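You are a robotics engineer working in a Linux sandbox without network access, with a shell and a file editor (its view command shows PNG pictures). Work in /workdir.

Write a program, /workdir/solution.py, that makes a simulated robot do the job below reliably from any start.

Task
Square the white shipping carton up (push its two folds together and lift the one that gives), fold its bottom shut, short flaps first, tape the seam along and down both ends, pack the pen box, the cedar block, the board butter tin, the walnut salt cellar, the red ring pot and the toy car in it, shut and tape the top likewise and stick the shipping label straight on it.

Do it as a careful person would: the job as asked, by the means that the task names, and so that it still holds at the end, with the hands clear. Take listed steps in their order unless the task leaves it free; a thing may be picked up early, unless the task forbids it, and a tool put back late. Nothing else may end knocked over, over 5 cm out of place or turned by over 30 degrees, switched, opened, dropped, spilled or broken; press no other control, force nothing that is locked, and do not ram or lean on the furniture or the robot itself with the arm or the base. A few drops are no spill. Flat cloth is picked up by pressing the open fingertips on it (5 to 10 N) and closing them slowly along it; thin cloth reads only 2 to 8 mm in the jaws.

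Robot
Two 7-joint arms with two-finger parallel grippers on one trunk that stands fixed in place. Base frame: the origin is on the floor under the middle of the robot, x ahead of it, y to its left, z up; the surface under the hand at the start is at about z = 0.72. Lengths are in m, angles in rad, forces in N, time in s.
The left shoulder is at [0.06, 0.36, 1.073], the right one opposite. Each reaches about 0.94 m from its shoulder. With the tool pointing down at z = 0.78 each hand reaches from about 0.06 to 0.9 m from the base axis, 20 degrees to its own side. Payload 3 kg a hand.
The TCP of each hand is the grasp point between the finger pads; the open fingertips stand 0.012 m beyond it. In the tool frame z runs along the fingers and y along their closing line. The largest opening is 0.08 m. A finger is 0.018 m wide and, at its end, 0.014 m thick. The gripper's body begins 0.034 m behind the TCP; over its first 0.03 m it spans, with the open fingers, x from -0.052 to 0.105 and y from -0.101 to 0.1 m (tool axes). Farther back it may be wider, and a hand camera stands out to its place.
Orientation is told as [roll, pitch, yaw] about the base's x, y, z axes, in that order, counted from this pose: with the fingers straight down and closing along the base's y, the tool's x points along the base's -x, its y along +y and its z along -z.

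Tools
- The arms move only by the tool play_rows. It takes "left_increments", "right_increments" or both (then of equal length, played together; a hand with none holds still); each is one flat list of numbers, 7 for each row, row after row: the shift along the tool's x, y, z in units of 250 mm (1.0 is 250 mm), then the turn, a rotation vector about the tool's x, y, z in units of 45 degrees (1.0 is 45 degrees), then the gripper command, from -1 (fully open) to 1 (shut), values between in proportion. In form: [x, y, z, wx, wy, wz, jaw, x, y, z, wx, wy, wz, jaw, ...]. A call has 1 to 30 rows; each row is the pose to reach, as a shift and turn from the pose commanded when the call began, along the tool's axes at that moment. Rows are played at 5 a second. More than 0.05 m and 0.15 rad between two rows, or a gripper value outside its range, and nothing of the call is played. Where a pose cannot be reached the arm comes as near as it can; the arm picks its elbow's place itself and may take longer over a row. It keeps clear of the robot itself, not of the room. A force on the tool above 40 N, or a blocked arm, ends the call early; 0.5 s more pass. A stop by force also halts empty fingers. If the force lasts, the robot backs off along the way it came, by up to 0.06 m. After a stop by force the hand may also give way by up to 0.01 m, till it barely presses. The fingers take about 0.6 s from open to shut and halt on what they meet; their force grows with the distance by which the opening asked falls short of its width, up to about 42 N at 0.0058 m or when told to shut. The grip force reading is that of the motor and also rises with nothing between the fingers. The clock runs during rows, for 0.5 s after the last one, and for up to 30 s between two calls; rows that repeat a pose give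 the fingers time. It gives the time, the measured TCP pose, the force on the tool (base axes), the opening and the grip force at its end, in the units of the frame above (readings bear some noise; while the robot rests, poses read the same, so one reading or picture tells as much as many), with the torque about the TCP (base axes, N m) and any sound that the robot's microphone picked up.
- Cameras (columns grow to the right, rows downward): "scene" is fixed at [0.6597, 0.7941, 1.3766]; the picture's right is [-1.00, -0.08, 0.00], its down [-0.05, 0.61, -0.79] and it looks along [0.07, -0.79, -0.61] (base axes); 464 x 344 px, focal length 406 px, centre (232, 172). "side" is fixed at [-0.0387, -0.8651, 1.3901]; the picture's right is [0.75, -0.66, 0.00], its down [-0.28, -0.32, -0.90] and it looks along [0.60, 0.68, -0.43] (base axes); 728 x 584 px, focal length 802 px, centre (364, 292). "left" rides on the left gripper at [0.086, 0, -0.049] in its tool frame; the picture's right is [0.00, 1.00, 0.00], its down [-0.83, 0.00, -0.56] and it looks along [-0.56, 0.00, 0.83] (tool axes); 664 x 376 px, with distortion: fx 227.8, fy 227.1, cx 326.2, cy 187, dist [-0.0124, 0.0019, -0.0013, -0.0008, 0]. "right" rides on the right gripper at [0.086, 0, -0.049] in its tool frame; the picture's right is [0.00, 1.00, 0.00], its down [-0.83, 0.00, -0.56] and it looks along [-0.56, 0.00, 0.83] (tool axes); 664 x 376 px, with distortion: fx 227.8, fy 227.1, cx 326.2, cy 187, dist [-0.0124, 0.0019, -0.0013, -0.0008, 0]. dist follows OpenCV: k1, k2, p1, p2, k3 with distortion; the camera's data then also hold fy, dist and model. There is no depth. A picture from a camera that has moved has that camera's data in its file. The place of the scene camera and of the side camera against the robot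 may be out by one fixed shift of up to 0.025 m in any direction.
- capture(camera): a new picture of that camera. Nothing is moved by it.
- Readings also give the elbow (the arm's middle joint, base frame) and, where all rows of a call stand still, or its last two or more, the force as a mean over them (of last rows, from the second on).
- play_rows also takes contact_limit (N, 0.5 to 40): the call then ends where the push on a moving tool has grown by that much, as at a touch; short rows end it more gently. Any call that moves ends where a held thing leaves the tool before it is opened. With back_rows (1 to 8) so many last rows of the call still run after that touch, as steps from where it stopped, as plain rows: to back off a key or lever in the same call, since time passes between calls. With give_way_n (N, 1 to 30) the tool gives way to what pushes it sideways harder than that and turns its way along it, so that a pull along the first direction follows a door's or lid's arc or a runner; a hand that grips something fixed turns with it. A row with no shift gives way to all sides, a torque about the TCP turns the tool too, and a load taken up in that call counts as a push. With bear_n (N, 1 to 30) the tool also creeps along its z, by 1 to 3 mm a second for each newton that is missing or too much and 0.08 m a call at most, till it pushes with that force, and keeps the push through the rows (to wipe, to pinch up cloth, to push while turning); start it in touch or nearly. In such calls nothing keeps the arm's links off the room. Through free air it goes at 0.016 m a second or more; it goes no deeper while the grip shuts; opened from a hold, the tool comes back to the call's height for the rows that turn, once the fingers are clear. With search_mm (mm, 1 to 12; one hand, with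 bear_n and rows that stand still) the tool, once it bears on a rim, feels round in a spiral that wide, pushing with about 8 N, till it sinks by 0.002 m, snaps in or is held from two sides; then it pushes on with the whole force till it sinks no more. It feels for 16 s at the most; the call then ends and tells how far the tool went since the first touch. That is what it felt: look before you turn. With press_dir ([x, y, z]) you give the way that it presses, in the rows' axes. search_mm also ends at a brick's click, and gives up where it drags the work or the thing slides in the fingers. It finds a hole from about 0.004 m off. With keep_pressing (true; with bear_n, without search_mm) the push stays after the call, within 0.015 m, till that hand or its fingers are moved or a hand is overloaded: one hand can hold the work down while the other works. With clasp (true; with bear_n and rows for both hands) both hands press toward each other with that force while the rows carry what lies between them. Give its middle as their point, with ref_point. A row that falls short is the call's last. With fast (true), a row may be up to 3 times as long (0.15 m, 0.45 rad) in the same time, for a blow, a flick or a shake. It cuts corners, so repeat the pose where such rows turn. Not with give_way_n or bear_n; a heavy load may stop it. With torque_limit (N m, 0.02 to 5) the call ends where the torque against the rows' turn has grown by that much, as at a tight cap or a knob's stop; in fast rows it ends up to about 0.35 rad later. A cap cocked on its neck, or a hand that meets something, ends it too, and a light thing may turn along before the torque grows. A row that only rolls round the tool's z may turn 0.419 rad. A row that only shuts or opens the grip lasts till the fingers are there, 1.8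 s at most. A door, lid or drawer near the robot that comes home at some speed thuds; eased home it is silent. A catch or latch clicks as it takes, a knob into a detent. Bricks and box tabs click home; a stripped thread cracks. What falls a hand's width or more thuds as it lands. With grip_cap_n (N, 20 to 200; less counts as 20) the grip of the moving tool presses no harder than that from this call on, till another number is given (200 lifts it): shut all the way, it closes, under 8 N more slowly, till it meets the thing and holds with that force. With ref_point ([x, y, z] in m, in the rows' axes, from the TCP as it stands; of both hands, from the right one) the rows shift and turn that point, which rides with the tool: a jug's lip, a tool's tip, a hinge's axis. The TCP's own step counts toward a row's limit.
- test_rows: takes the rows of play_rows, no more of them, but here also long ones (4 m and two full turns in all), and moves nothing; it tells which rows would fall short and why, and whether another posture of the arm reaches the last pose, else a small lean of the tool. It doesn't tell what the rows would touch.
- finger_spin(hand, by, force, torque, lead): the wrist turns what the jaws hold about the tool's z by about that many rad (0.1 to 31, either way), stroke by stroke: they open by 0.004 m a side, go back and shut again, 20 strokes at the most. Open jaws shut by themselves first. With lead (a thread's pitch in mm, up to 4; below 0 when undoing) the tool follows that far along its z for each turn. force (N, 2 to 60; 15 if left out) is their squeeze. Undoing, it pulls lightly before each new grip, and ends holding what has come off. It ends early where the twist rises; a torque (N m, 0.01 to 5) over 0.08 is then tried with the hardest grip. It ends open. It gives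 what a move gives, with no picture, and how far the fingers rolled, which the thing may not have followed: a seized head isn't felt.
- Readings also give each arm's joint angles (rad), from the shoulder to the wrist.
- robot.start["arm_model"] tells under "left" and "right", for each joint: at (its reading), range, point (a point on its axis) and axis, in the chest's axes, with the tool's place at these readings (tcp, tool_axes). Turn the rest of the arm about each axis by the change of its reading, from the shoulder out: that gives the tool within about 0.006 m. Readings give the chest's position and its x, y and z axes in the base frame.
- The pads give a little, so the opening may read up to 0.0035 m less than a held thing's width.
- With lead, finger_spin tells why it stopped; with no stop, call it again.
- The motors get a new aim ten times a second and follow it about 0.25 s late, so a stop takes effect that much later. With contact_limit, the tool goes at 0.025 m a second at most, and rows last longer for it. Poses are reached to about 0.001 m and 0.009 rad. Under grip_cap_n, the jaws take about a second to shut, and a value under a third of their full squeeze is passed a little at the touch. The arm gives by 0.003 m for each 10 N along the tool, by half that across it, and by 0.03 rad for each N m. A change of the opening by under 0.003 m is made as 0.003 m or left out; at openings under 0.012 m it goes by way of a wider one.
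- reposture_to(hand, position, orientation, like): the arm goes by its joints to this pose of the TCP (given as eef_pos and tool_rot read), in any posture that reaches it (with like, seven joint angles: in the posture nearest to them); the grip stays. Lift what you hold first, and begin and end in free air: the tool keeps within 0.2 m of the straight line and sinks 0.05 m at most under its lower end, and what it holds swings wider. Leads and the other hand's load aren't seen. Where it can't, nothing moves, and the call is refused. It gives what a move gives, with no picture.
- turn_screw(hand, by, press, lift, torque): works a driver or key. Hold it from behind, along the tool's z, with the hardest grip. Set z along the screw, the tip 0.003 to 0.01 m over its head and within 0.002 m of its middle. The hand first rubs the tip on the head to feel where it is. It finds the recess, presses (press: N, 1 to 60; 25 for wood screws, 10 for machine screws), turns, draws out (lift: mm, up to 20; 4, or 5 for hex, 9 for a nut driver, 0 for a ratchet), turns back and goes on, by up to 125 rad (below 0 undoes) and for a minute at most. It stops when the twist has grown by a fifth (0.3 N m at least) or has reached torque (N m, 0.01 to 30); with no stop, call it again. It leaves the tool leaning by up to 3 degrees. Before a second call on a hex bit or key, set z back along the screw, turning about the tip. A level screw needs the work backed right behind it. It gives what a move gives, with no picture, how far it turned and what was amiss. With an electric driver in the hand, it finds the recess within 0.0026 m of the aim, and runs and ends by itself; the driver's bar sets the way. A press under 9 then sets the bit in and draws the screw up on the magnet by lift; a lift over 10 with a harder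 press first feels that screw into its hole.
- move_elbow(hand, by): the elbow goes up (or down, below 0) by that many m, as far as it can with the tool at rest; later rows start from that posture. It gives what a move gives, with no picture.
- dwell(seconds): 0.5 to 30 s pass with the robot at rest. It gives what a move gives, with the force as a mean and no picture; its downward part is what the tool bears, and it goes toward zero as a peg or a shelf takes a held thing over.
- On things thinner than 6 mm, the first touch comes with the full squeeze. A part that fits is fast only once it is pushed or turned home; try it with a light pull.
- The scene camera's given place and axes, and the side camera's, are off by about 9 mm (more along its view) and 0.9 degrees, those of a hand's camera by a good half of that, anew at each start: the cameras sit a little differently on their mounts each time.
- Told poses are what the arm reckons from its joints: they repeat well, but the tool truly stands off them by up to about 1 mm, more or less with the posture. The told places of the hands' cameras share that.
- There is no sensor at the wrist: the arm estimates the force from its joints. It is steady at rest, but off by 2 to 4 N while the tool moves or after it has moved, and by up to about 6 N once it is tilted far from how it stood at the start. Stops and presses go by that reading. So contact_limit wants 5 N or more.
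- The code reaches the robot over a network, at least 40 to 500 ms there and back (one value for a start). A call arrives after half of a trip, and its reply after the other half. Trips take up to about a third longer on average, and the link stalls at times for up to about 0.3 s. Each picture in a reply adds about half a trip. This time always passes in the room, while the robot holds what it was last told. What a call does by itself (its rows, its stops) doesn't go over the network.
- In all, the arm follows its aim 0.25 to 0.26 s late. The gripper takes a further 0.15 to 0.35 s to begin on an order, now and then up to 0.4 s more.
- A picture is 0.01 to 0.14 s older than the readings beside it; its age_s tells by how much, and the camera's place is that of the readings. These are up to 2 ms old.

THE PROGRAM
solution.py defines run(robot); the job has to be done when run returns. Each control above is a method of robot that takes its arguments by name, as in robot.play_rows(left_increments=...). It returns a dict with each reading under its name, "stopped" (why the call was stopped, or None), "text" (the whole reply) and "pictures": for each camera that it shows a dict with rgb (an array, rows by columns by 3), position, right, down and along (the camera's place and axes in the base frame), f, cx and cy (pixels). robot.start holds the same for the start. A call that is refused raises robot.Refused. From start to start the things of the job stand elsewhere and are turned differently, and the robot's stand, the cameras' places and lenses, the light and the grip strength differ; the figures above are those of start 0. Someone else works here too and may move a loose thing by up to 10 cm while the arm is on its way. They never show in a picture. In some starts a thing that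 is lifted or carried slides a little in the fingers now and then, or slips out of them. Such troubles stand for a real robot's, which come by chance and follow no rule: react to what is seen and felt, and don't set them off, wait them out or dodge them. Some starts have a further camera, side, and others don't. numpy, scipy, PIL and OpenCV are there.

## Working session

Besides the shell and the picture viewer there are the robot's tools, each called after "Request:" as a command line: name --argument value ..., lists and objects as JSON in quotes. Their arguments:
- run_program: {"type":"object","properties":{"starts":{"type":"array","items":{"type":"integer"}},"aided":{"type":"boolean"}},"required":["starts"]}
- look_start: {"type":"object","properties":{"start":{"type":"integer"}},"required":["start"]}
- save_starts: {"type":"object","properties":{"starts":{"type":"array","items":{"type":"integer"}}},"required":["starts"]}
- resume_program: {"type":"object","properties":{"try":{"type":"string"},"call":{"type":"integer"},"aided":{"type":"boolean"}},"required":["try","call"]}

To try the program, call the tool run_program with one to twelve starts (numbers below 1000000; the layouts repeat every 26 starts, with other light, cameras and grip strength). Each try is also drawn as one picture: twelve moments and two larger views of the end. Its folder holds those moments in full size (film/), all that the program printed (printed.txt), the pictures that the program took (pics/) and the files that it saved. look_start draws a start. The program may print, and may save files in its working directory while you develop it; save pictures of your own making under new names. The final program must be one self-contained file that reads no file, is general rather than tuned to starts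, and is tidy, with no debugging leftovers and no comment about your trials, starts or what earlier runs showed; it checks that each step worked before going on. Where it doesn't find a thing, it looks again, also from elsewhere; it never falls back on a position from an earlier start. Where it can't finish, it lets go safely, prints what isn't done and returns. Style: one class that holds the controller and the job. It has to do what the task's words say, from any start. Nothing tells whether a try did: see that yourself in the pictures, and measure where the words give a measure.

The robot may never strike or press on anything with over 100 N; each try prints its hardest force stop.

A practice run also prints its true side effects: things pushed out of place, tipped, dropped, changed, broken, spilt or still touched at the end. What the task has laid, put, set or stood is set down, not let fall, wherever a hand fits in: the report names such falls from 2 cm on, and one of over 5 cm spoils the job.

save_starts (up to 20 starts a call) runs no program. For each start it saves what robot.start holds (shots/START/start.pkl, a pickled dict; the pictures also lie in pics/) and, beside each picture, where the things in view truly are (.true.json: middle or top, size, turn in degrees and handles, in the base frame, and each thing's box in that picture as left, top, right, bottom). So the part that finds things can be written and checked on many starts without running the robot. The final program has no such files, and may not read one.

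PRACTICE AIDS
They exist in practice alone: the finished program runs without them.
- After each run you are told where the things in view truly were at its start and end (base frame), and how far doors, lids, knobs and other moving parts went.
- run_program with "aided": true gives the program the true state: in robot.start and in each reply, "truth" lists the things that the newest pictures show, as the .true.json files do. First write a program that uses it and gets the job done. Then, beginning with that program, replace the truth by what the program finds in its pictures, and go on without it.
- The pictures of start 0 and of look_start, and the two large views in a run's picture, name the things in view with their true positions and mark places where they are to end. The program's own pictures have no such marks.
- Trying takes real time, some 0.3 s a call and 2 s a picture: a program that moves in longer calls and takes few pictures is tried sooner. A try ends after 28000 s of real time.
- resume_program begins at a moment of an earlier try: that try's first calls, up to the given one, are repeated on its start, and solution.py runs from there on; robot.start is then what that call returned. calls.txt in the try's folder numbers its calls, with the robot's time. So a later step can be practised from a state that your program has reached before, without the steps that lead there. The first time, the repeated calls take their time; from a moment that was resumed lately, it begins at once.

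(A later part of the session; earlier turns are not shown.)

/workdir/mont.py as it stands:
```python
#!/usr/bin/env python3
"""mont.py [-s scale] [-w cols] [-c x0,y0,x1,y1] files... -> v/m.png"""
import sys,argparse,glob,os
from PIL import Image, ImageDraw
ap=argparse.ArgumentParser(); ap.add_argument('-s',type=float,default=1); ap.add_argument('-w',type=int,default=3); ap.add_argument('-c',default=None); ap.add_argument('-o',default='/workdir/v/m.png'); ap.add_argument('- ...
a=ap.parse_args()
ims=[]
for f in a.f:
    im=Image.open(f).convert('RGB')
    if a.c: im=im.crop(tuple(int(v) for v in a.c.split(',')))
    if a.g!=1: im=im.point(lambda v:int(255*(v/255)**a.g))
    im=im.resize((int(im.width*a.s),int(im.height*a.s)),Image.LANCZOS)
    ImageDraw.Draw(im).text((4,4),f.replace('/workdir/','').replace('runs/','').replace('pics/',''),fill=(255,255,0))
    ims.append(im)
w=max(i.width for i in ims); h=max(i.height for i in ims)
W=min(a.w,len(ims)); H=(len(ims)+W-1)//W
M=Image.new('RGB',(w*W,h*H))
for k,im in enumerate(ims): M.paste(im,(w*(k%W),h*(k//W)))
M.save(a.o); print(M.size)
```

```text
truly, at the start (base frame, m): white shipping carton middle [0.733, -0.043, 0.722], turned -88.0 degrees; pen box middle [0.923, 0.211, 0.747], turned -97.0 degrees; white shipping carton inside top [0.688, -0.045, 0.808], turned -88.0 degrees; cedar block middle [0.752, 0.192, 0.746], turned -101.0 degrees; board butter tin middle [0.849, 0.27, 0.748], turned -98.0 degrees; walnut salt cellar middle [0.836, 0.177, 0.753], turned -98.0 degrees; red ring pot middle [0.766, 0.285, 0.752], turned -98.0 degrees; toy car middle [0.684, 0.246, 0.752], turned -94.0 degrees; shipping label middle [0.94, -0.287, 0.795], turned -87.0 degrees; white shipping carton back bottom flap middle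 [0.644, -0.216, 0.732], turned to 0.0 degrees (shut 90.0, open 0.0); white shipping carton right bottom flap middle [0.649, -0.251, 0.725], turned to -0.0 degrees (shut 90.0, open 0.0); white shipping carton back wall middle [0.738, -0.213, 0.732], turned to 178.0 degrees (shut 90.0, open 0.0); white shipping carton right wall middle [0.739, -0.248, 0.725], turned to 2.0 degrees (shut 90.0, open 0.0); white shipping carton back top flap middle [0.832, -0.21, 0.732], turned to 0.0 degrees (shut 90.0, open 0.0); white shipping carton right top flap middle [0.829, -0.245, 0.725], turned to -0.0 degrees (shut 90.0, open 0.0); white shipping carton front bottom flap middle [0.639, -0.046, 0.722], turned to 0.0 degrees (shut 90.0, open 0.0)
truly, at the end (base frame, m): white shipping carton middle [0.677, -0.086, 0.772], turned -175.0 degrees; pen box middle [0.584, -0.012, 0.739], turned -75.0 degrees; white shipping carton inside top [0.67, 0.0, 0.728], turned -175.0 degrees; cedar block middle [0.766, 0.045, 0.738], turned -85.0 degrees; board butter tin middle [0.719, 0.035, 0.74], turned -100.0 degrees; walnut salt cellar middle [0.759, -0.023, 0.746], turned -94.0 degrees; red ring pot middle [0.682, -0.027, 0.741], turned -94.0 degrees; toy car middle [0.64, 0.025, 0.743], turned -85.0 degrees; shipping label middle [0.66, 0.041, 0.825], turned -85.0 degrees; white shipping carton back top flap middle [0.666, 0.044, 0.823], turned to 90.2 degrees (shut 90.0, open 0.0); white shipping carton back wall middle [0.663, 0.087, 0.772], turned to 90.2 degrees (shut 90.0, open 0.0); white shipping carton right top flap middle [0.592, -0.006, 0.819], turned to 89.9 degrees (shut 90.0, open 0.0); white shipping carton right wall middle [0.549, -0.009, 0.772], turned to 89.8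 degrees (shut 90.0, open 0.0); white shipping carton front top flap middle [0.674, -0.043, 0.823], turned to 90.2 degrees (shut 90.0, open 0.0); white shipping carton left top flap middle [0.748, 0.007, 0.819], turned to 89.9 degrees (shut 90.0, open 0.0); white shipping carton back bottom flap middle [0.666, 0.044, 0.722], turned to 90.0 degrees (shut 90.0, open 0.0)
truly, parts that move: white shipping carton back bottom flap turns from 90 (shut) to 0 (open) degrees: 0 at the start, -0.5 to 90.3 on the way, 90 at the end; white shipping carton right bottom flap turns from 90 (shut) to 0 (open) degrees: -0 at the start, -0 to 124.3 on the way, 89.7 at the end; white shipping carton back wall turns from 90 (shut) to 0 (open) degrees: 178 at the start, 45.2 to 178 on the way, 90.2 at the end; white shipping carton right wall turns from 90 (shut) to 0 (open) degrees: 2 at the start, 2 to 134.8 on the way, 89.8 at the end; white shipping carton back top flap turns from 90 (shut) to 0 (open) degrees: 0 at the start, -0.2 to 90.3 on the way, 90.2 at the end; white shipping carton right top flap turns from 90 (shut) to 0 (open) degrees: -0 at the start, -0 to 122.2 on the way, 89.9 at the end; white shipping carton front bottom flap turns from 90 (shut) to 0 (open) degrees: 0 at the start, -2.4 to 90.3 on the way, 90 at the end; white shipping carton left bottom flap turns from 90 (shut) to 0 (open) degrees: 0 at the start, -0.2 to 123 on the way, 89.7 at the end
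The job is done.

start 1049: the program ran to its end; ended at 1168 s after 573 calls; force stops 0; side effects: none; picture: runs/091_start1049/film.png
truly, at the start (base frame, m): white shipping carton middle [0.74, -0.035, 0.722], turned -90.0 degrees; pen box middle [0.887, 0.225, 0.747], turned -89.0 degrees; white shipping carton inside top [0.695, -0.035, 0.808], turned -90.0 degrees; cedar block middle [0.72, 0.181, 0.746], turned -93.0 degrees; board butter tin middle [0.805, 0.273, 0.748], turned -90.0 degrees; walnut salt cellar middle [0.805, 0.179, 0.753], turned -90.0 degrees; red ring pot middle [0.72, 0.275, 0.752], turned -90.0 degrees; toy car middle [0.645, 0.225, 0.752], turned -86.0 degrees; shipping label middle [0.924, -0.32, 0.795], turned -90.0 degrees; white shipping carton back bottom flap middle [0.646, -0.205, 0.732], turned to 0.0 degrees (shut 90.0, open 0.0); white shipping carton right bottom flap middle [0.65, -0.24, 0.725], turned to -0.0 degrees (shut 90.0, open 0.0); white shipping carton back wall middle [0.74, -0.205, 0.732], turned to 178.0 degrees (shut 90.0, open 0.0); white shipping carton right wall middle [0.74, -0.24, 0.725], turned to 2.0 degrees (shut 90.0, open 0.0); white shipping carton back top flap middle [0.834, -0.205, 0.732], turned to 0.0 degrees (shut 90.0, open 0.0); white shipping carton right top flap middle [0.83, -0.24, 0.725], turned to -0.0 degrees (shut 90.0, open 0.0); order board middle [0.765, 0.225, 0.727], turned -90.0 degrees
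truly, at the end (base frame, m): white shipping carton middle [0.678, -0.086, 0.772], turned -176.0 degrees; pen box middle [0.591, -0.013, 0.739], turned -70.0 degrees; white shipping carton inside top [0.672, 0.0, 0.728], turned -176.0 degrees; cedar block middle [0.767, 0.04, 0.738], turned -85.0 degrees; board butter tin middle [0.72, 0.028, 0.74], turned -82.0 degrees; walnut salt cellar middle [0.759, -0.024, 0.746], turned -81.0 degrees; red ring pot middle [0.685, -0.028, 0.741], turned -86.0 degrees; toy car middle [0.645, 0.018, 0.743], turned -82.0 degrees; shipping label middle [0.661, 0.043, 0.825], turned -86.0 degrees; white shipping carton back top flap middle [0.668, 0.044, 0.823], turned to 90.2 degrees (shut 90.0, open 0.0); white shipping carton back wall middle [0.665, 0.087, 0.772], turned to 90.3 degrees (shut 90.0, open 0.0); white shipping carton right top flap middle [0.593, -0.005, 0.819], turned to 89.9 degrees (shut 90.0, open 0.0); white shipping carton right wall middle [0.55, -0.009, 0.772], turned to 89.7 degrees (shut 90.0, open 0.0); order board middle [0.765, 0.225, 0.727], turned -90.0 degrees; red tape gun middle [0.782, -0.447, 0.749], turned 1.0 degrees; white shipping carton front top flap middle [0.675, -0.043, 0.823], turned to 90.2 degrees (shut 90.0, open 0.0)
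truly, parts that move: white shipping carton back bottom flap turns from 90 (shut) to 0 (open) degrees: 0 at the start, -0.4 to 90.3 on the way, 90 at the end; white shipping carton right bottom flap turns from 90 (shut) to 0 (open) degrees: -0 at the start, -0 to 123.2 on the way, 89.7 at the end; white shipping carton back wall turns from 90 (shut) to 0 (open) degrees: 178 at the start, 45 to 178 on the way, 90.3 at the end; white shipping carton right wall turns from 90 (shut) to 0 (open) degrees: 2 at the start, 2 to 135 on the way, 89.7 at the end; white shipping carton back top flap turns from 90 (shut) to 0 (open) degrees: 0 at the start, 0 to 90.3 on the way, 90.2 at the end; white shipping carton right top flap turns from 90 (shut) to 0 (open) degrees: -0 at the start, -0 to 122.4 on the way, 89.9 at the end; white shipping carton left bottom flap turns from 90 (shut) to 0 (open) degrees: 0 at the start, -0.1 to 122.8 on the way, 89.7 at the end; white shipping carton front bottom flap turns from 90 (shut) to 0 (open) degrees: 0 at the start, -2.5 to 90.3 on the way, 90 at the end
The job is done.

start 1055: the program ran to its end; ended at 1119 s after 575 calls; force stops 0; side effects: none; picture: runs/091_start1055/film.png
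truly, at the start (base frame, m): white shipping carton middle [0.74, -0.035, 0.722], turned -90.0 degrees; pen box middle [0.887, 0.225, 0.747], turned -89.0 degrees; white shipping carton inside top [0.695, -0.035, 0.808], turned -90.0 degrees; cedar block middle [0.72, 0.181, 0.746], turned -93.0 degrees; board butter tin middle [0.805, 0.273, 0.748], turned -90.0 degrees; walnut salt cellar middle [0.805, 0.179, 0.753], turned -90.0 degrees; red ring pot middle [0.72, 0.275, 0.752], turned -90.0 degrees; toy car middle [0.645, 0.225, 0.752], turned -86.0 degrees; shipping label middle [0.924, -0.32, 0.795], turned -90.0 degrees; white shipping carton back bottom flap middle [0.646, -0.205, 0.732], turned to 0.0 degrees (shut 90.0, open 0.0); white shipping carton right bottom flap middle [0.65, -0.24, 0.725], turned to -0.0 degrees (shut 90.0, open 0.0); white shipping carton back wall middle [0.74, -0.205, 0.732], turned to 178.0 degrees (shut 90.0, open 0.0); order board middle [0.765, 0.225, 0.727], turned -90.0 degrees; white shipping carton front bottom flap middle [0.646, -0.035, 0.722], turned to 0.0 degrees (shut 90.0, open 0.0); white shipping carton back top flap middle [0.834, -0.205, 0.732], turned to 0.0 degrees (shut 90.0, open 0.0); red tape gun middle [0.77, -0.449, 0.749], turned 0.0 degrees
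truly, at the end (base frame, m): white shipping carton middle [0.675, -0.086, 0.772], turned -176.0 degrees; pen box middle [0.572, -0.014, 0.739], turned -83.0 degrees; white shipping carton inside top [0.669, 0.0, 0.728], turned -176.0 degrees; cedar block middle [0.764, 0.041, 0.738], turned -85.0 degrees; board butter tin middle [0.717, 0.031, 0.74], turned -84.0 degrees; walnut salt cellar middle [0.755, -0.024, 0.746], turned -85.0 degrees; red ring pot middle [0.68, -0.029, 0.741], turned -80.0 degrees; toy car middle [0.639, 0.024, 0.743], turned -86.0 degrees; shipping label middle [0.659, 0.042, 0.825], turned -85.0 degrees; white shipping carton back top flap middle [0.665, 0.044, 0.823], turned to 90.2 degrees (shut 90.0, open 0.0); white shipping carton back wall middle [0.661, 0.087, 0.772], turned to 90.2 degrees (shut 90.0, open 0.0); white shipping carton right top flap middle [0.59, -0.006, 0.819], turned to 89.9 degrees (shut 90.0, open 0.0); white shipping carton right wall middle [0.547, -0.009, 0.772], turned to 89.8 degrees (shut 90.0, open 0.0); order board middle [0.765, 0.225, 0.727], turned -90.0 degrees; red tape gun middle [0.78, -0.448, 0.749], turned 0.0 degrees; white shipping carton front top flap middle [0.672, -0.043, 0.823], turned to 90.2 degrees (shut 90.0, open 0.0)
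truly, parts that move: white shipping carton back bottom flap turns from 90 (shut) to 0 (open) degrees: 0 at the start, -0.7 to 90.3 on the way, 90 at the end; white shipping carton right bottom flap turns from 90 (shut) to 0 (open) degrees: -0 at the start, -0 to 123.7 on the way, 89.7 at the end; white shipping carton back wall turns from 90 (shut) to 0 (open) degrees: 178 at the start, 45 to 178 on the way, 90.2 at the end; white shipping carton front bottom flap turns from 90 (shut) to 0 (open) degrees: 0 at the start, -0.5 to 90.3 on the way, 90 at the end; white shipping carton back top flap turns from 90 (shut) to 0 (open) degrees: 0 at the start, -0.1 to 90.3 on the way, 90.2 at the end; white shipping carton left bottom flap turns from 90 (shut) to 0 (open) degrees: 0 at the start, -0.2 to 123.9 on the way, 89.7 at the end; white shipping carton left wall turns from 90 (shut) to 0 (open) degrees: 2 at the start, 2 to 90.7 on the way, 89.8 at the end; white shipping carton left top flap turns from 90 (shut) to 0 (open) degrees: 0 at the start, -1.6 to 123.5 on the way, 89.9 at the end
The job is done.

start 1061: the program ran to its end; ended at 1135 s after 572 calls; force stops 0; side effects: none; picture: runs/091_start1061/film.png
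truly, at the start (base frame, m): white shipping carton middle [0.74, -0.035, 0.722], turned -90.0 degrees; pen box middle [0.887, 0.225, 0.747], turned -89.0 degrees; white shipping carton inside top [0.695, -0.035, 0.808], turned -90.0 degrees; cedar block middle [0.72, 0.181, 0.746], turned -93.0 degrees; board butter tin middle [0.805, 0.273, 0.748], turned -90.0 degrees; walnut salt cellar middle [0.805, 0.179, 0.753], turned -90.0 degrees; red ring pot middle [0.72, 0.275, 0.752], turned -90.0 degrees; toy car middle [0.645, 0.225, 0.752], turned -86.0 degrees; shipping label middle [0.924, -0.32, 0.795], turned -90.0 degrees; white shipping carton back bottom flap middle [0.646, -0.205, 0.732], turned to 0.0 degrees (shut 90.0, open 0.0); white shipping carton right bottom flap middle [0.65, -0.24, 0.725], turned to -0.0 degrees (shut 90.0, open 0.0); white shipping carton back wall middle [0.74, -0.205, 0.732], turned to 178.0 degrees (shut 90.0, open 0.0); white shipping carton right wall middle [0.74, -0.24, 0.725], turned to 2.0 degrees (shut 90.0, open 0.0); white shipping carton front bottom flap middle [0.646, -0.035, 0.722], turned to 0.0 degrees (shut 90.0, open 0.0); white shipping carton back top flap middle [0.834, -0.205, 0.732], turned to 0.0 degrees (shut 90.0, open 0.0); white shipping carton left bottom flap middle [0.65, 0.0, 0.729], turned to 0.0 degrees (shut 90.0, open 0.0)
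truly, at the end (base frame, m): white shipping carton middle [0.678, -0.087, 0.772], turned -176.0 degrees; pen box middle [0.585, -0.01, 0.739], turned -75.0 degrees; white shipping carton inside top [0.671, -0.001, 0.728], turned -176.0 degrees; cedar block middle [0.766, 0.054, 0.738], turned -84.0 degrees; board butter tin middle [0.719, 0.034, 0.74], turned -85.0 degrees; walnut salt cellar middle [0.761, -0.029, 0.746], turned -95.0 degrees; red ring pot middle [0.684, -0.031, 0.741], turned -86.0 degrees; toy car middle [0.642, 0.026, 0.743], turned -86.0 degrees; shipping label middle [0.662, 0.04, 0.825], turned -86.0 degrees; white shipping carton back top flap middle [0.668, 0.043, 0.823], turned to 90.2 degrees (shut 90.0, open 0.0); white shipping carton back wall middle [0.664, 0.086, 0.772], turned to 90.2 degrees (shut 90.0, open 0.0); white shipping carton right top flap middle [0.593, -0.007, 0.819], turned to 89.9 degrees (shut 90.0, open 0.0); white shipping carton right wall middle [0.55, -0.01, 0.772], turned to 89.8 degrees (shut 90.0, open 0.0); order board middle [0.765, 0.225, 0.727], turned -90.0 degrees; red tape gun middle [0.778, -0.45, 0.749], turned 0.0 degrees; white shipping carton front top flap middle [0.675, -0.044, 0.823], turned to 90.2 degrees (shut 90.0, open 0.0)
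truly, parts that move: white shipping carton back bottom flap turns from 90 (shut) to 0 (open) degrees: 0 at the start, -0.2 to 90.3 on the way, 90 at the end; white shipping carton right bottom flap turns from 90 (shut) to 0 (open) degrees: -0 at the start, -0 to 124.4 on the way, 89.7 at the end; white shipping carton back wall turns from 90 (shut) to 0 (open) degrees: 178 at the start, 45.2 to 178 on the way, 90.2 at the end; white shipping carton right wall turns from 90 (shut) to 0 (open) degrees: 2 at the start, 2 to 134.8 on the way, 89.8 at the end; white shipping carton front bottom flap turns from 90 (shut) to 0 (open) degrees: 0 at the start, -1.8 to 90.3 on the way, 90 at the end; white shipping carton back top flap turns from 90 (shut) to 0 (open) degrees: 0 at the start, -0.1 to 90.3 on the way, 90.2 at the end; white shipping carton left bottom flap turns from 90 (shut) to 0 (open) degrees: 0 at the start, -0.3 to 122.3 on the way, 89.7 at the end; white shipping carton left wall turns from 90 (shut) to 0 (open) degrees: 2 at the start, 2 to 90.7 on the way, 89.8 at the end
The job is done.
```

```bash
cd /workdir && cp solution.py keep/solution_091.py; fs=""; for s in 1040 1041 1042 1043 1044 1045 1046 1047 1048 1049 1055 1061; do f=$(ls runs/091_start$s/pics/*_left.png | tail -1); fs="$fs $f"; done; echo $fs; python3 mont.py -s 1.25 -w 4 -c 200,80,470,310 $fs
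```

```text
runs/091_start1040/pics/717_left.png runs/091_start1041/pics/677_left.png runs/091_start1042/pics/661_left.png runs/091_start1043/pics/693_left.png runs/091_start1044/pics/695_left.png runs/091_start1045/pics/677_left.png runs/091_start1046/pics/628_left.png runs/091_start1047/pics/503_left.png runs/091_start1048/pics/674_left.png runs/091_start1049/pics/628_left.png runs/091_start1055/pics/630_left.png runs/091_start1061/pics/626_left.png
(1348, 861)
```

View /workdir/v/m.png

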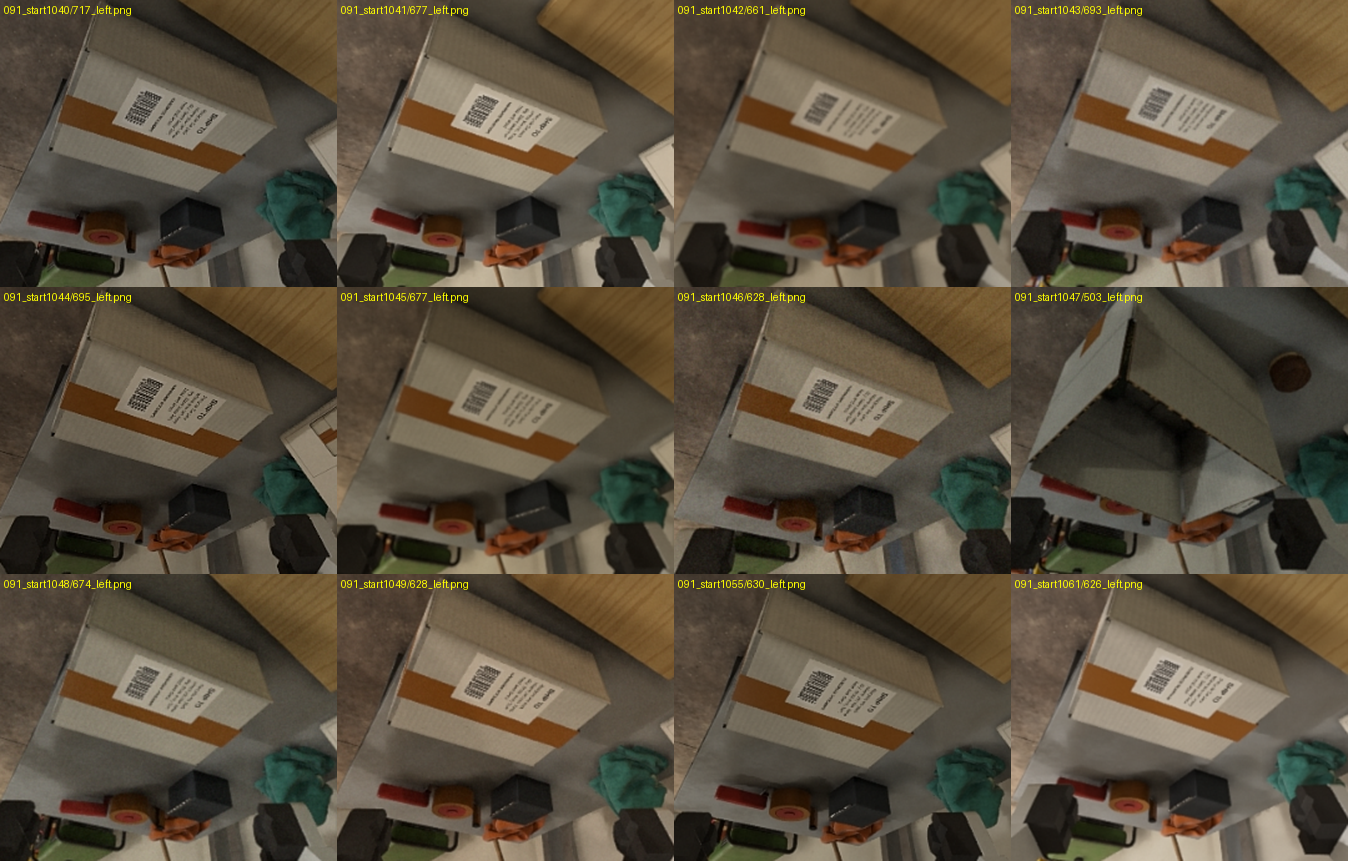

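View /workdir/runs/091_start1047/film.png

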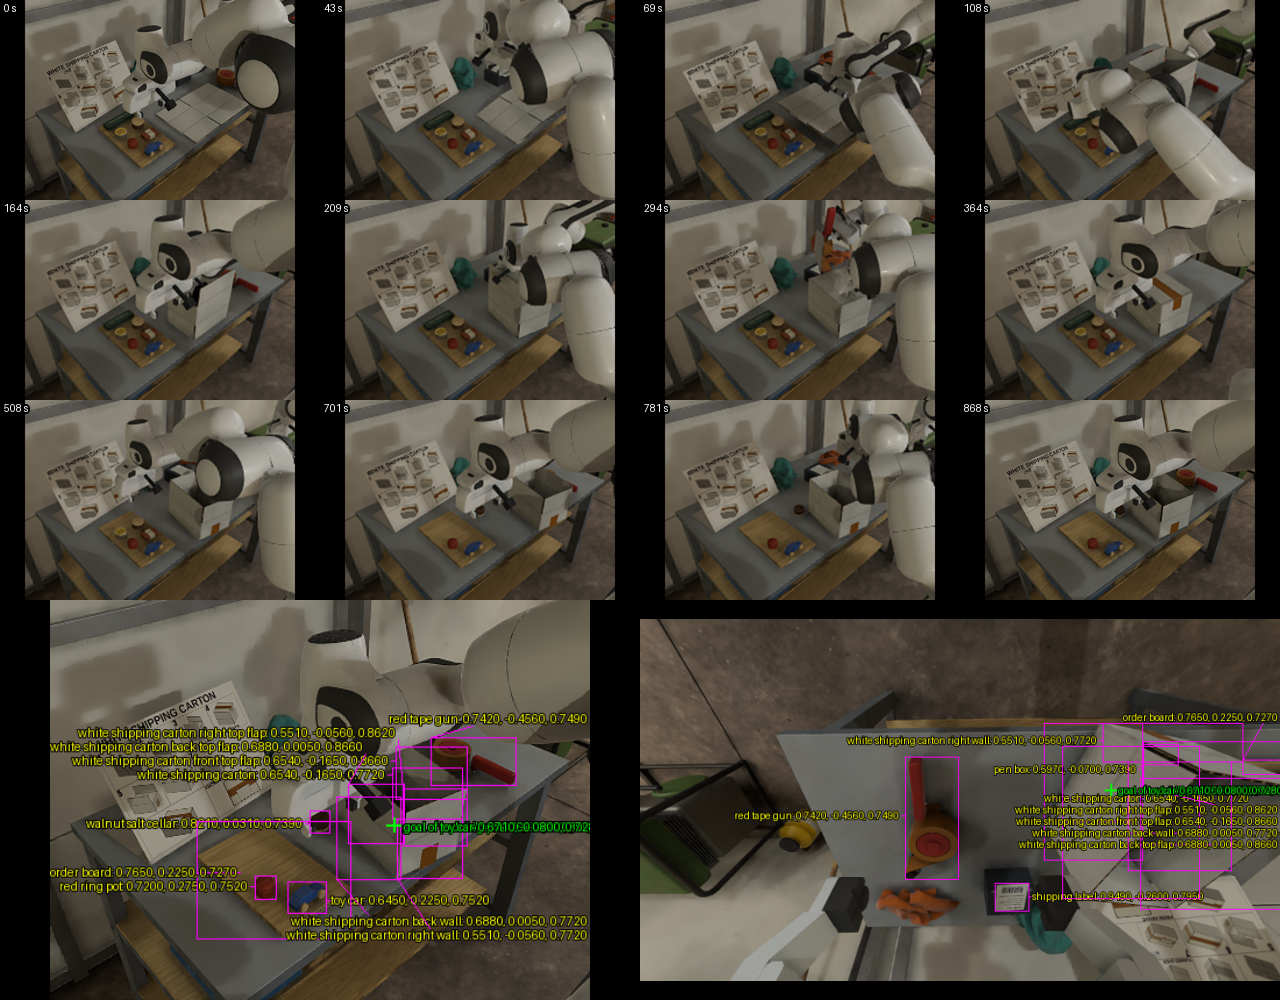

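```bash
cd /workdir && wc -l src/*.py && grep -n "def " src/p5*.py src/p6*.py | head -80; sed -n 370,460p runs/091_start1047/calls.txt | cut -c1-170
```

```text
  126 src/aid.py
  189 src/p0_head.py
  167 src/p1_motion.py
   42 src/p2_vision.py
  378 src/p2z_fit.py
  151 src/p3_job.py
   71 src/p4_job.py
  211 src/p5_job.py
  210 src/p6_job.py
  137 src/p7_job.py
    4 src/p9_run.py
 1686 total
src/p5_job.py:4:    def straddle(self):
src/p5_job.py:13:    def step_aside(self):
src/p5_job.py:20:    def at_gun(gun, forward=0.008):
src/p5_job.py:24:    def find_gun(self):
src/p5_job.py:30:    def handle_width(self):
src/p5_job.py:33:    def grip_handle(self, hand):
src/p5_job.py:37:    def take_gun(self, gun):
src/p5_job.py:38:        def tipped(tip):  # its plate then leaves the fingers less room
src/p5_job.py:41:        def come_down(T):
src/p5_job.py:62:    def lay_gun_down(self, clearance=0.22):
src/p5_job.py:66:    def turn_gun_over(self):
src/p5_job.py:93:    def restore_gun(self):
src/p5_job.py:107:    def gun_aloft(self):
src/p5_job.py:111:    def at_roller(self, along, height, slope):
src/p5_job.py:114:    def roll(self, *stations, pace=0.004, twist=4.0):
src/p5_job.py:117:    def press_roller(self, stations, normal, enough):
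src/p5_job.py:128:    def tape_far_end(self):
src/p5_job.py:134:    def tape_seam(self):
src/p5_job.py:147:    def tape_close_end(self):
src/p5_job.py:161:    def return_gun(self):
src/p5_job.py:177:    def tape(self):
src/p5_job.py:195:    def is_taped(self):
src/p6_job.py:3:    def lookouts(self):
src/p6_job.py:13:    def find_board(self):
src/p6_job.py:17:    def find_goods(self, name):
src/p6_job.py:24:    def measures(self, name):
src/p6_job.py:31:    def over_good(self, name, T, offset=None):
src/p6_job.py:39:    def room(self, points, name, T):
src/p6_job.py:46:    def fingers(self, name, T):
src/p6_job.py:52:    def roomiest(self, name, places):
src/p6_job.py:61:    def make_way(self, name, places):
src/p6_job.py:80:    def set_aside(self, name, places):
src/p6_job.py:87:    def draw_nearer(self, name, good):
src/p6_job.py:89:        def touch(T, height, opening=0.08):
src/p6_job.py:106:    def restore_board(self):
src/p6_job.py:118:    def pick(self, name, good):
src/p6_job.py:136:    def in_box(self, row, height, along=0.0, lean=0.0):
src/p6_job.py:141:    def lower(self, good, along, lean):
src/p6_job.py:149:    def set_down(self, name):
src/p6_job.py:168:    def push_aside(self, name):
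src/p6_job.py:180:    def fetch(self, name, places, cramped):
src/p6_job.py:193:    def pack(self, name):
370 720.6 s play_rows
371 721.5 s play_rows
372 725.5 s reposture_to
373 726.4 s play_rows
374 727.3 s reposture_to
375 728.1 s play_rows
376 730.6 s play_rows
377 731.5 s play_rows
378 731.7 s capture
379 732.0 s capture
380 735.9 s play_rows
381 737.8 s play_rows
382 741.4 s play_rows
383 744.8 s play_rows
384 745.9 s play_rows
385 748.4 s play_rows
386 750.0 s play_rows
387 751.5 s play_rows
388 754.2 s play_rows
389 755.1 s play_rows
390 755.3 s capture
391 755.6 s capture
392 759.2 s play_rows
393 761.7 s play_rows
394 762.5 s play_rows
395 762.7 s capture
396 764.8 s play_rows
397 765.6 s play_rows
398 765.8 s capture
399 768.4 s play_rows
400 769.3 s play_rows
401 769.4 s capture
402 772.2 s play_rows
403 773.1 s play_rows
404 773.3 s capture
405 775.6 s play_rows
406 776.5 s play_rows
407 776.7 s capture
408 780.1 s play_rows
409 781.0 s play_rows
410 781.1 s capture
411 785.1 s play_rows
412 787.4 s play_rows
413 791.0 s play_rows
414 794.2 s play_rows
415 795.3 s play_rows
416 797.8 s play_rows
417 799.2 s play_rows
418 802.3 s play_rows
419 803.7 s play_rows
420 804.6 s play_rows
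421 804.8 s capture
422 806.8 s play_rows
423 807.7 s play_rows
424 807.8 s capture
425 810.6 s play_rows
426 811.5 s play_rows
427 811.6 s capture
428 814.5 s play_rows
429 815.4 s play_rows
430 815.6 s capture
431 818.8 s play_rows
432 821.5 s play_rows
433 822.4 s play_rows
434 826.3 s reposture_to
435 827.3 s play_rows
436 828.3 s reposture_to
437 829.2 s play_rows
438 832.3 s play_rows
439 833.9 s play_rows
440 834.0 s capture
441 834.3 s capture
442 838.8 s play_rows
443 841.0 s play_rows
444 844.6 s play_rows
445 847.8 s play_rows
446 848.8 s play_rows
447 851.3 s play_rows
448 852.9 s play_rows
449 855.1 s play_rows
450 857.6 s play_rows
451 858.5 s play_rows
452 858.6 s capture
453 858.9 s capture
454 862.3 s play_rows
455 863.2 s play_rows
456 865.1 s reposture_to
457 866.0 s play_rows
458 868.1 s reposture_to
```

```bash
cd /workdir && cat src/p6_job.py; cat src/p1_motion.py
```

```text
    # ------------------------------------------------------------------ packing

    def lookouts(self):
        """Where the left hand looks for goods from: over the order board, then beside the box and over it."""
        x, y = self.box[:2, 3]
        lookouts = [(frame([0.72, 0.22, 0.98], DOWN), (0.77, 0.22)),
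                    (frame([0.62, 0.3, 1.05], DOWN), (0.74, 0.28)),
                    (frame([0.68, 0.14, 1.02], turn(Z, -50) @ DOWN), (0.72, 0.12)),
                    (frame([x + 0.03, y, 1.02], turn(Z, heading(self.box)) @ DOWN), (x, y)),
                    (frame([x - 0.03, y - 0.05, 1.0], turn(Z, heading(self.box) - 80) @ DOWN), (x, y))]
        return [(lookout, on_table(*middle, -90)) for lookout, middle in lookouts]

    def find_board(self):
        board, = self.sight("left", ["order board"], self.lookouts()[1::-1]).values()
        self.board = on_table(*board[:2, 3], wrap(heading(board) + 90, 180) - 90)

    def find_goods(self, name):
        """The poses of this good and of the other unpacked ones."""
        if self.board is None or self.board_rest is not None or self.tries:
            self.find_board()
        others = [other for other in GOODS if other not in self.packed | {name}]
        return self.sight("left", [name] + others, self.lookouts())

    def measures(self, name):
        """Those of a good as it was last seen: on its side it is as wide as it was high."""
        good = GOODS[name]
        if self.tips[name] != 90:
            return good
        return good._replace(width=good.height, waist=good.height, height=good.width, grasp=0.55 * good.width)

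    def over_good(self, name, T, offset=None):
        """The left hand's grasp across a good at T; far from the shoulder it leans outward to reach."""
        good = self.measures(name)
        R = turn(Z, 55 * good.row + wrap(heading(T) - 90 + 35 * good.row, 180)) @ DOWN
        upright = frame(T[:3, 3] + (good.offset if offset is None else offset) * R[:, 0] + good.grasp * Z, R)
        lean = np.interp(from_shoulder(upright), [0.778, 0.81, 0.84], [0, 7, 15])
        return frame(upright[:3, 3], turn(np.cross(outward(upright), Z), lean) @ R)

    def room(self, points, name, T):
        """How far the nearest of these points lies beside a good at T."""
        good, local = self.measures(name), np.abs(apply(np.linalg.inv(T), points)[:, :2])
        if good.length == good.width:
            return np.linalg.norm(local, axis=1).min() - good.width / 2
        return np.max(local - [good.length / 2, good.width / 2], 1).min()

    def fingers(self, name, T):
        """The corners of the open fingers on either side of a good at T."""
        half = self.measures(name).width / 2 + 0.008
        corners = itertools.product((-0.009, 0.009), (half, half + 0.018, -half, -half - 0.018), [-0.01])
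        return apply(self.over_good(name, T), list(corners))

    def roomiest(self, name, places):
        """The fingers' room at a good, and its pose; a round one gets the heading that leaves them most."""
        good, others = self.measures(name), [(other, T) for other, T in places.items() if other != name]
        liked = (0, -40, 40)[self.tries % 3] * good.row
        turns = sorted(range(-90, 90, 15), key=lambda angle: abs(angle - liked)) if good.length == good.width else [0]
        poses = [places[name] @ frame(R=turn(Z, angle)) for angle in turns]
        return max(((min([0.005] + [self.room(self.fingers(name, T), *other) for other in others]), T) for T in poses),
                   key=lambda choice: choice[0])

    def make_way(self, name, places):
        """Bring a good within reach and set aside what is in the way of that or of the fingers. Returns its pose."""
        for _ in GOODS:
            good = self.roomiest(name, places)[1]
            far, out = from_shoulder(self.over_good(name, good)) > REACH, outward(good)
            drawn = good[:3, 3] + (DRAWN_TO - from_shoulder(good)) * out
            path = [drawn + along * out + across * GOODS[name].length * np.cross(Z, out)
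                    for along in np.linspace(-0.07, 0.07, 9) for across in np.linspace(-0.5, 0.5, 9)]
            needed = path if far else self.fingers(name, good)
            in_the_way = [other for other in places if other != name and self.room(needed, other, places[other]) < 0]
            if in_the_way:
                self.set_aside(max(in_the_way, key=lambda other: self.roomiest(other, places)[0]), places)
            elif far:
                self.draw_nearer(name, good)
            else:
                return good
            places = self.find_goods(name)
        raise Trouble(f"the {name} cannot be got at")

    def set_aside(self, name, places):
        spare = max((on_table(*place, -90) for place in SPARE_PLACES),
                    key=lambda T: min(0.09, *(math.dist(T[:2, 3], other[:2, 3]) for other in places.values())))
        self.pick(name, self.roomiest(name, places)[1])
        if not self.put_down("left", self.over_good(name, spare), 0.075):
            raise Trouble(f"the {name} has left the jaws")

    def draw_nearer(self, name, good):
        """Press the farther fingertip on a good that lies beyond reach and drag it toward the robot."""
        def touch(T, height, opening=0.08):
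            across = np.cross(outward(T), Z)
            R = turn(across, np.interp(from_shoulder(T), [0.83, 0.875], [5, 13])) @ aim(-Z, across)
            tip = T[:3, 3] + (self.measures(name).height + height) * Z
            pose = frame(tip - FINGERTIP * R[:, 2] + opening / 2 * R[:, 1], R)
            return shifted(pose, outward(T) * min(0.003, 0.833 - from_shoulder(pose))), opening

        good = self.home_in("left", name, good, lambda T: shifted(touch(T, 0.08)[0], -0.04 * outward(T)))
        if good[2, 3] < TABLE + BOARD_TOP / 2 and self.board_rest is None:  # it may push the board ahead of it
            self.board_rest = self.board
        self.move(left=touch(good, 0.04))
        self.move(left=touch(good, 0.008), contact_limit=10)
        self.move(left=touch(good, -0.005), pace=0.003)
        nearer = shifted(good, (DRAWN_TO - from_shoulder(good)) * outward(good))
        self.move(left=touch(nearer, -0.005, 0.05), pace=0.004)
        self.move(left=raised(self.aimed["left"], 0.1))

    def restore_board(self):
        """Press the open fingertips on the empty order board and slide it back to where it was."""
        self.find_board()
        distance, angle = apart(self.board, self.board_rest)
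        if distance < 0.02 and angle < 10:
            self.board_rest = None
            return
        press = frame([0, -0.04, BOARD_TOP + FINGERTIP - 0.005], turn(Z, 180) @ DOWN)
        self.travel(left=raised(self.board @ press, 0.025))
        self.move(left=[self.board @ press, self.board_rest @ press], pace=0.004, twist=2)
        self.move(left=raised(self.aimed["left"], 0.05))

    def pick(self, name, good):
        """Take a good and lift it over its neighbours."""
        good = self.home_in("left", name, good, lambda T: raised(self.over_good(name, T, 0), 0.06))
        grasp, measures = self.over_good(name, good), self.measures(name)
        self.move(left=raised(grasp, 0.035))
        self.grip("left", measures.width + 0.016)
        if self.attempt(left=grasp, contact_limit=10):
            if apart(self.aimed["left"], grasp)[0] > 0.01:
                raise Trouble(f"the fingers do not get round the {name}")
            grasp = raised(self.aimed["left"], 0.002)
            self.move(left=grasp)
        gap = self.grip("left", 0, grip_cap_n=20)
        if gap < 0.012 or abs(gap - measures.waist) > 0.004 * (1 + self.tries) ** 2:
            raise Trouble(f"the jaws missed the {name}")
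        self.unload = partial(self.put_down, "left", grasp)
        self.move(left=raised(grasp, 0.02), pace=0.007)
        self.move(left=raised(grasp, 0.06), pace=0.02)

    def in_box(self, row, height, along=0.0, lean=0.0):
        """The left hand inside the box, with its camera turned away from that row's wall."""
        R = turn(Y, -lean) @ aim(-Z, -row * Y)
        return self.box @ frame([along, row * 0.026 + self.midway(), FLOOR + height], R)

    def lower(self, good, along, lean):
        """Lower the held good at that place till it meets something. Returns how far above the floor that is."""
        at = partial(self.in_box, good.row)
        standing = good.grasp * cos(lean) + good.width / 2 * abs(sin(lean))
        if not self.attempt(left=[at(0.075), at(standing + 0.014, along, lean)], contact_limit=12):
            self.attempt(left=at(standing - 0.001, along, lean), contact_limit=8)
        return self.aimed["left"][2, 3] - at(standing)[2, 3]

    def set_down(self, name):
        """Carry the held good low to the box, lift it over the flap and stand it in the middle, where the hand fits."""
        good, at, gap = self.measures(name), partial(self.in_box, GOODS[name].row), self.gap("left")
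        low, beside = self.lifted("left", at(0.1)[2, 3]), shifted(at(0.225), 0.19 * self.box[:3, 1])
        self.travel(left=[low, raised(beside, low[2, 3] - beside[2, 3]), beside, at(0.225), at(0.205)], pace=0.03)
        along, lean = good.down
        above = self.lower(good, along, lean)
        if above > 0.018:
            above = self.lower(good, along - 0.012 * np.sign(along), lean / 2)
        if self.grip("left", 0) < gap / 2:
            raise Trouble(f"the {name} has left the jaws")
        if above > (0.045 if self.tries else 0.018):
            raise Trouble(f"something is in the way of the {name}")
        self.grip("left", max(good.width, gap) + 0.008)
        self.unload = None
        self.packed.add(name)
        self.move(left=[(raised(self.aimed["left"], 0.003), max(good.width, gap) + 0.016),
                        at(good.height + 0.026, 0.014 * np.sign(good.goal))], pace=0.008, twist=4)

    def push_aside(self, name):
        """Get the shut fingers behind a good and open them, so that a finger's back pushes it to its end of the box."""
        good, at = self.measures(name), partial(self.in_box, GOODS[name].row)
        end, face, low = np.sign(good.goal), abs(good.goal) - good.width / 2 - 0.018, max(0.024, good.height - 0.003)
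        self.grip("left", 0)
        self.move(left=at(good.height + 0.026, *good.behind), pace=0.012, twist=6)
        self.move(left=at(good.height + 0.007, *good.behind), contact_limit=8)
        self.move(left=[at(low, -0.008 * end, -4), at(low, min(face, 0.014) * end, 1.5 * end - 3.5)],
                  pace=0.004, twist=3, contact_limit=14)
        self.move(left=[(self.aimed["left"], opening) for opening in np.linspace(0, 2 * max(face - 0.014, 0), 8)])
        self.move(left=(at(low + 0.004, 0, -2), 0.01), pace=0.01)

    def fetch(self, name, places, cramped):
        """Take a good from where it lies; if that is close beside the box, the box makes way meanwhile."""
        if cramped:
            self.park("left")
            self.drag_box(shifted(self.box, -0.11 * self.box[:3, 1]))
            self.park("right")
            places = self.find_goods(name)
        self.pick(name, self.make_way(name, places))
        if cramped:
            self.move(left=[self.lifted("left", 0.95), shifted(self.lifted("left", 0.95), 0.2 * Y)], pace=0.03)
            self.drag_box(on_table(*WORKPLACE))
            self.park("right")

    def pack(self, name):
        if not self.stands_at(WORKPLACE):
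            return self.place_box(WORKPLACE)
        at = partial(self.in_box, GOODS[name].row)
        self.travel(right=PARKED["right"])
        places = self.find_goods(name)
        along, across = np.abs(apply(np.linalg.inv(self.box), places[name][:3, 3])[:2])
        if along < HALF_LENGTH and across < HALF_WIDTH:  # it has slipped into the box
            self.packed.add(name)
            self.travel(left=[self.lifted("left"), (at(0.225), 0)])
            self.move(left=at(0.075), contact_limit=12)
        else:
            self.fetch(name, places, cramped=along < HALF_LENGTH + 0.1 and across < HALF_WIDTH + 0.115)
            self.set_down(name)
        if GOODS[name].behind:
            self.push_aside(name)
        self.move(left=[raised(self.aimed["left"], 0.03), at(0.08), at(0.25)], pace=0.025)

class CartonPacker:
    """The controller of both arms and the packing job."""

    def __init__(self, robot):
        self.robot = robot
        self.readings = dict(robot.start)
        self.aimed = {hand: self.pose(hand) for hand in HANDS}
        self.opening = dict.fromkeys(HANDS, 0.08)
        self.sounds = ""
        self.correction = {}  # of each hand camera's mount
        self.white = {}  # the carton's colour in each camera
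        self.views = None  # the pictures of the carton, as long as nothing has been done to it since
        self.tube = None  # the lowest wall of the lying carton
        self.shear = 0  # the angle between its walls
        self.box = None  # the standing carton
        self.deck = BOTTOM_UP
        self.flaps = dict.fromkeys(FLAPS, 0)  # how far the upper flaps lean in
        self.strips = 0  # of tape on the upper seam
        self.roller = None  # the tape gun's, in the right tool's frame
        self.gun_rest = None  # the grasp at which the gun was picked up
        self.board = None  # the order board
        self.board_rest = None  # where it lay before a good was dragged against it
        self.tips = dict.fromkeys(SOLIDS, 0)  # as the things were last seen
        self.packed = set()
        self.wiped = False  # the label
        self.unload = None  # puts back what a hand holds
        self.tries = 0  # that the present step has had
        self.troubled = False  # the hands were broken off in their work

    # ------------------------------------------------------------------ motion

    def call(self, control, **arguments):
        try:
            reply = getattr(self.robot, control)(**arguments)
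        except self.robot.Refused as refusal:
            raise Trouble(f"{control} was refused: {refusal}") from refusal
        self.readings.update(reply)
        self.sounds += "".join(line for line in reply["text"].splitlines() if line.startswith("heard"))
        return reply

    def pose(self, hand):
        R = Rotation.from_euler("xyz", self.readings[hand + "_tool_rot"]).as_matrix() @ DOWN
        return frame(self.readings[hand + "_eef_pos"], R)

    def force(self, hand):
        return np.array(self.readings[hand + "_wrist_force"])

    def gap(self, hand):
        return self.readings[hand + "_finger_gap"]

    def give(self, hand, point=(0, 0, 0)):
        """How far a point that rides with the tool is pushed from where it was told to go."""
        return apply(self.pose(hand), point) - apply(self.aimed[hand], point)

    def play(self, rows, **options):
        """Play rows of (pose, opening) for each hand. Returns why they ended early, or None."""
        count = len(next(iter(rows.values())))
        for first in range(0, count, 30):
            arguments = {}
            for hand, path in rows.items():
                start, numbers = np.linalg.inv(self.aimed[hand]), []
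                for T, opening in path[first:first + 30]:
                    step = start @ T
                    numbers += [*(step[:3, 3] / 0.25), *(Rotation.from_matrix(step[:3, :3]).as_rotvec() * 4 / math.pi),
                                np.clip(1 - opening / 0.04, -1, 1)]
                    self.aimed[hand], self.opening[hand] = T, opening
                arguments[hand + "_increments"] = [float(n) for n in numbers]
            stop = self.call("play_rows", **arguments, **options)["stopped"]
            for hand in rows:
                distance, angle = apart(self.aimed[hand], self.pose(hand))
                if distance > 0.006 + 0.0007 * np.linalg.norm(self.force(hand)) or angle > 9:
                    stop = stop or f"the {hand} hand fell short by {distance:.3f} m and {angle:.0f} degrees"
            if stop:
                self.aimed = {hand: self.pose(hand) for hand in HANDS}
                return stop
        return None

    def attempt(self, left=None, right=None, pace=0.045, twist=8.0, **options):
        """Take the hands in step through waypoints: each a pose, or a pose with the opening to have there."""
        ways = {hand: way if isinstance(way, list) else [way]
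                for hand, way in zip(HANDS, (left, right)) if way is not None}
        rows = {hand: [(self.aimed[hand], self.opening[hand])] for hand in ways}
        for leg in range(max(map(len, ways.values()))):
            goals, count = {}, 1
            for hand, way in ways.items():
                goal = way[min(leg, len(way) - 1)]
                goals[hand] = goal if isinstance(goal, tuple) else (goal, rows[hand][-1][1])
                distance, angle = apart(rows[hand][-1][0], goals[hand][0])
                count = max(count, math.ceil(distance / pace), math.ceil(angle / twist))
            for hand, (T, opening) in goals.items():
                T0, opening0 = rows[hand][-1]
                rows[hand] += [(blend(T0, T, t), opening0 + t * (opening - opening0))
                               for t in np.arange(1, count + 1) / count]
        return self.play({hand: path[1:] for hand, path in rows.items()}, **options)

    def move(self, left=None, right=None, **options):
        stop = self.attempt(left, right, **options)
        if stop:
            raise Trouble(stop)

    def travel(self, left=None, right=None, **options):
        """A move that begins in free air, where the hands stand just as they were told."""
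        for hand, way in zip(HANDS, (left, right)):
            distance, angle = apart(self.aimed[hand], self.pose(hand))
            if way is not None and (distance > 0.0025 or angle > 2.5):
                self.aimed[hand] = self.pose(hand)
        self.move(left, right, **options)

    def grip(self, hand, opening, **options):
        """Ask for an opening and wait till the jaws have it or stand still. Returns their gap."""
        for _ in range(4):
            before = self.gap(hand)
            self.play({hand: [(self.aimed[hand], opening)] * 2}, **options)
            if min(abs(self.gap(hand) - opening), abs(self.gap(hand) - before)) < 0.0025:
                break
        return self.gap(hand)

    def reposture(self, hand, T, posture):
        angles = Rotation.from_matrix(T[:3, :3] @ DOWN).as_euler("xyz")
        stop = self.call("reposture_to", hand=hand, position=T[:3, 3].tolist(), orientation=angles.tolist(),
                         like=POSTURES[posture][hand])["stopped"]
        self.aimed[hand] = self.pose(hand) if stop else T
        if stop:
            raise Trouble(stop)

    def lifted(self, hand, height=1.05):
        return raised(self.aimed[hand], max(0.0, height - self.aimed[hand][2, 3]))

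    def rise(self, *hands, height=1.05):
        self.travel(**{hand: self.lifted(hand, height) for hand in hands})

    def park(self, *hands):
        """Straight up, then out of the other hand's way with open jaws."""
        self.travel(**{hand: [self.lifted(hand), (PARKED[hand], 0.08)] for hand in hands})

    def reset(self, *hands):
        """Park the hands with their arms in the usual posture."""
        for hand in hands:
            stop = self.attempt(**{hand: self.lifted(hand)})
            if self.aimed[hand][2, 3] < 0.98:
                raise Trouble(stop)
            try:
                self.reposture(hand, PARKED[hand], "ready")
            except Trouble:
                self.attempt(**{hand: blend(self.aimed[hand], PARKED[hand], 0.25)})
                self.reposture(hand, PARKED[hand], "ready")

    def put_down(self, hand, rest, clearance=0.22):
        """Set what the hand holds down at this grasp, unless it is gone. Returns whether it was still there."""
        held = self.grip(hand, 0) > 0.008
        if held:
            over = raised(rest, clearance)
            self.move(**{hand: [self.lifted(hand, over[2, 3]), over, raised(rest, 0.02)]}, pace=0.03)
            self.attempt(**{hand: rest}, pace=0.004, contact_limit=10)
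            self.grip(hand, self.gap(hand) + 0.024)
        self.unload = None
        self.attempt(**{hand: self.lifted(hand, rest[2, 3] + 0.05)}, pace=0.012)
        return held

    def let_go(self):
        """Put back what the hands hold, back them off along their fingers and park them."""
        if self.unload:
            self.unload()
        self.attempt(**{hand: [(self.aimed[hand], min(0.08, self.gap(hand) + 0.01))] * 4
                        + [self.aimed[hand] @ frame(-0.03 * Z)] for hand in HANDS}, pace=0.01)
        self.reset(*HANDS)
```

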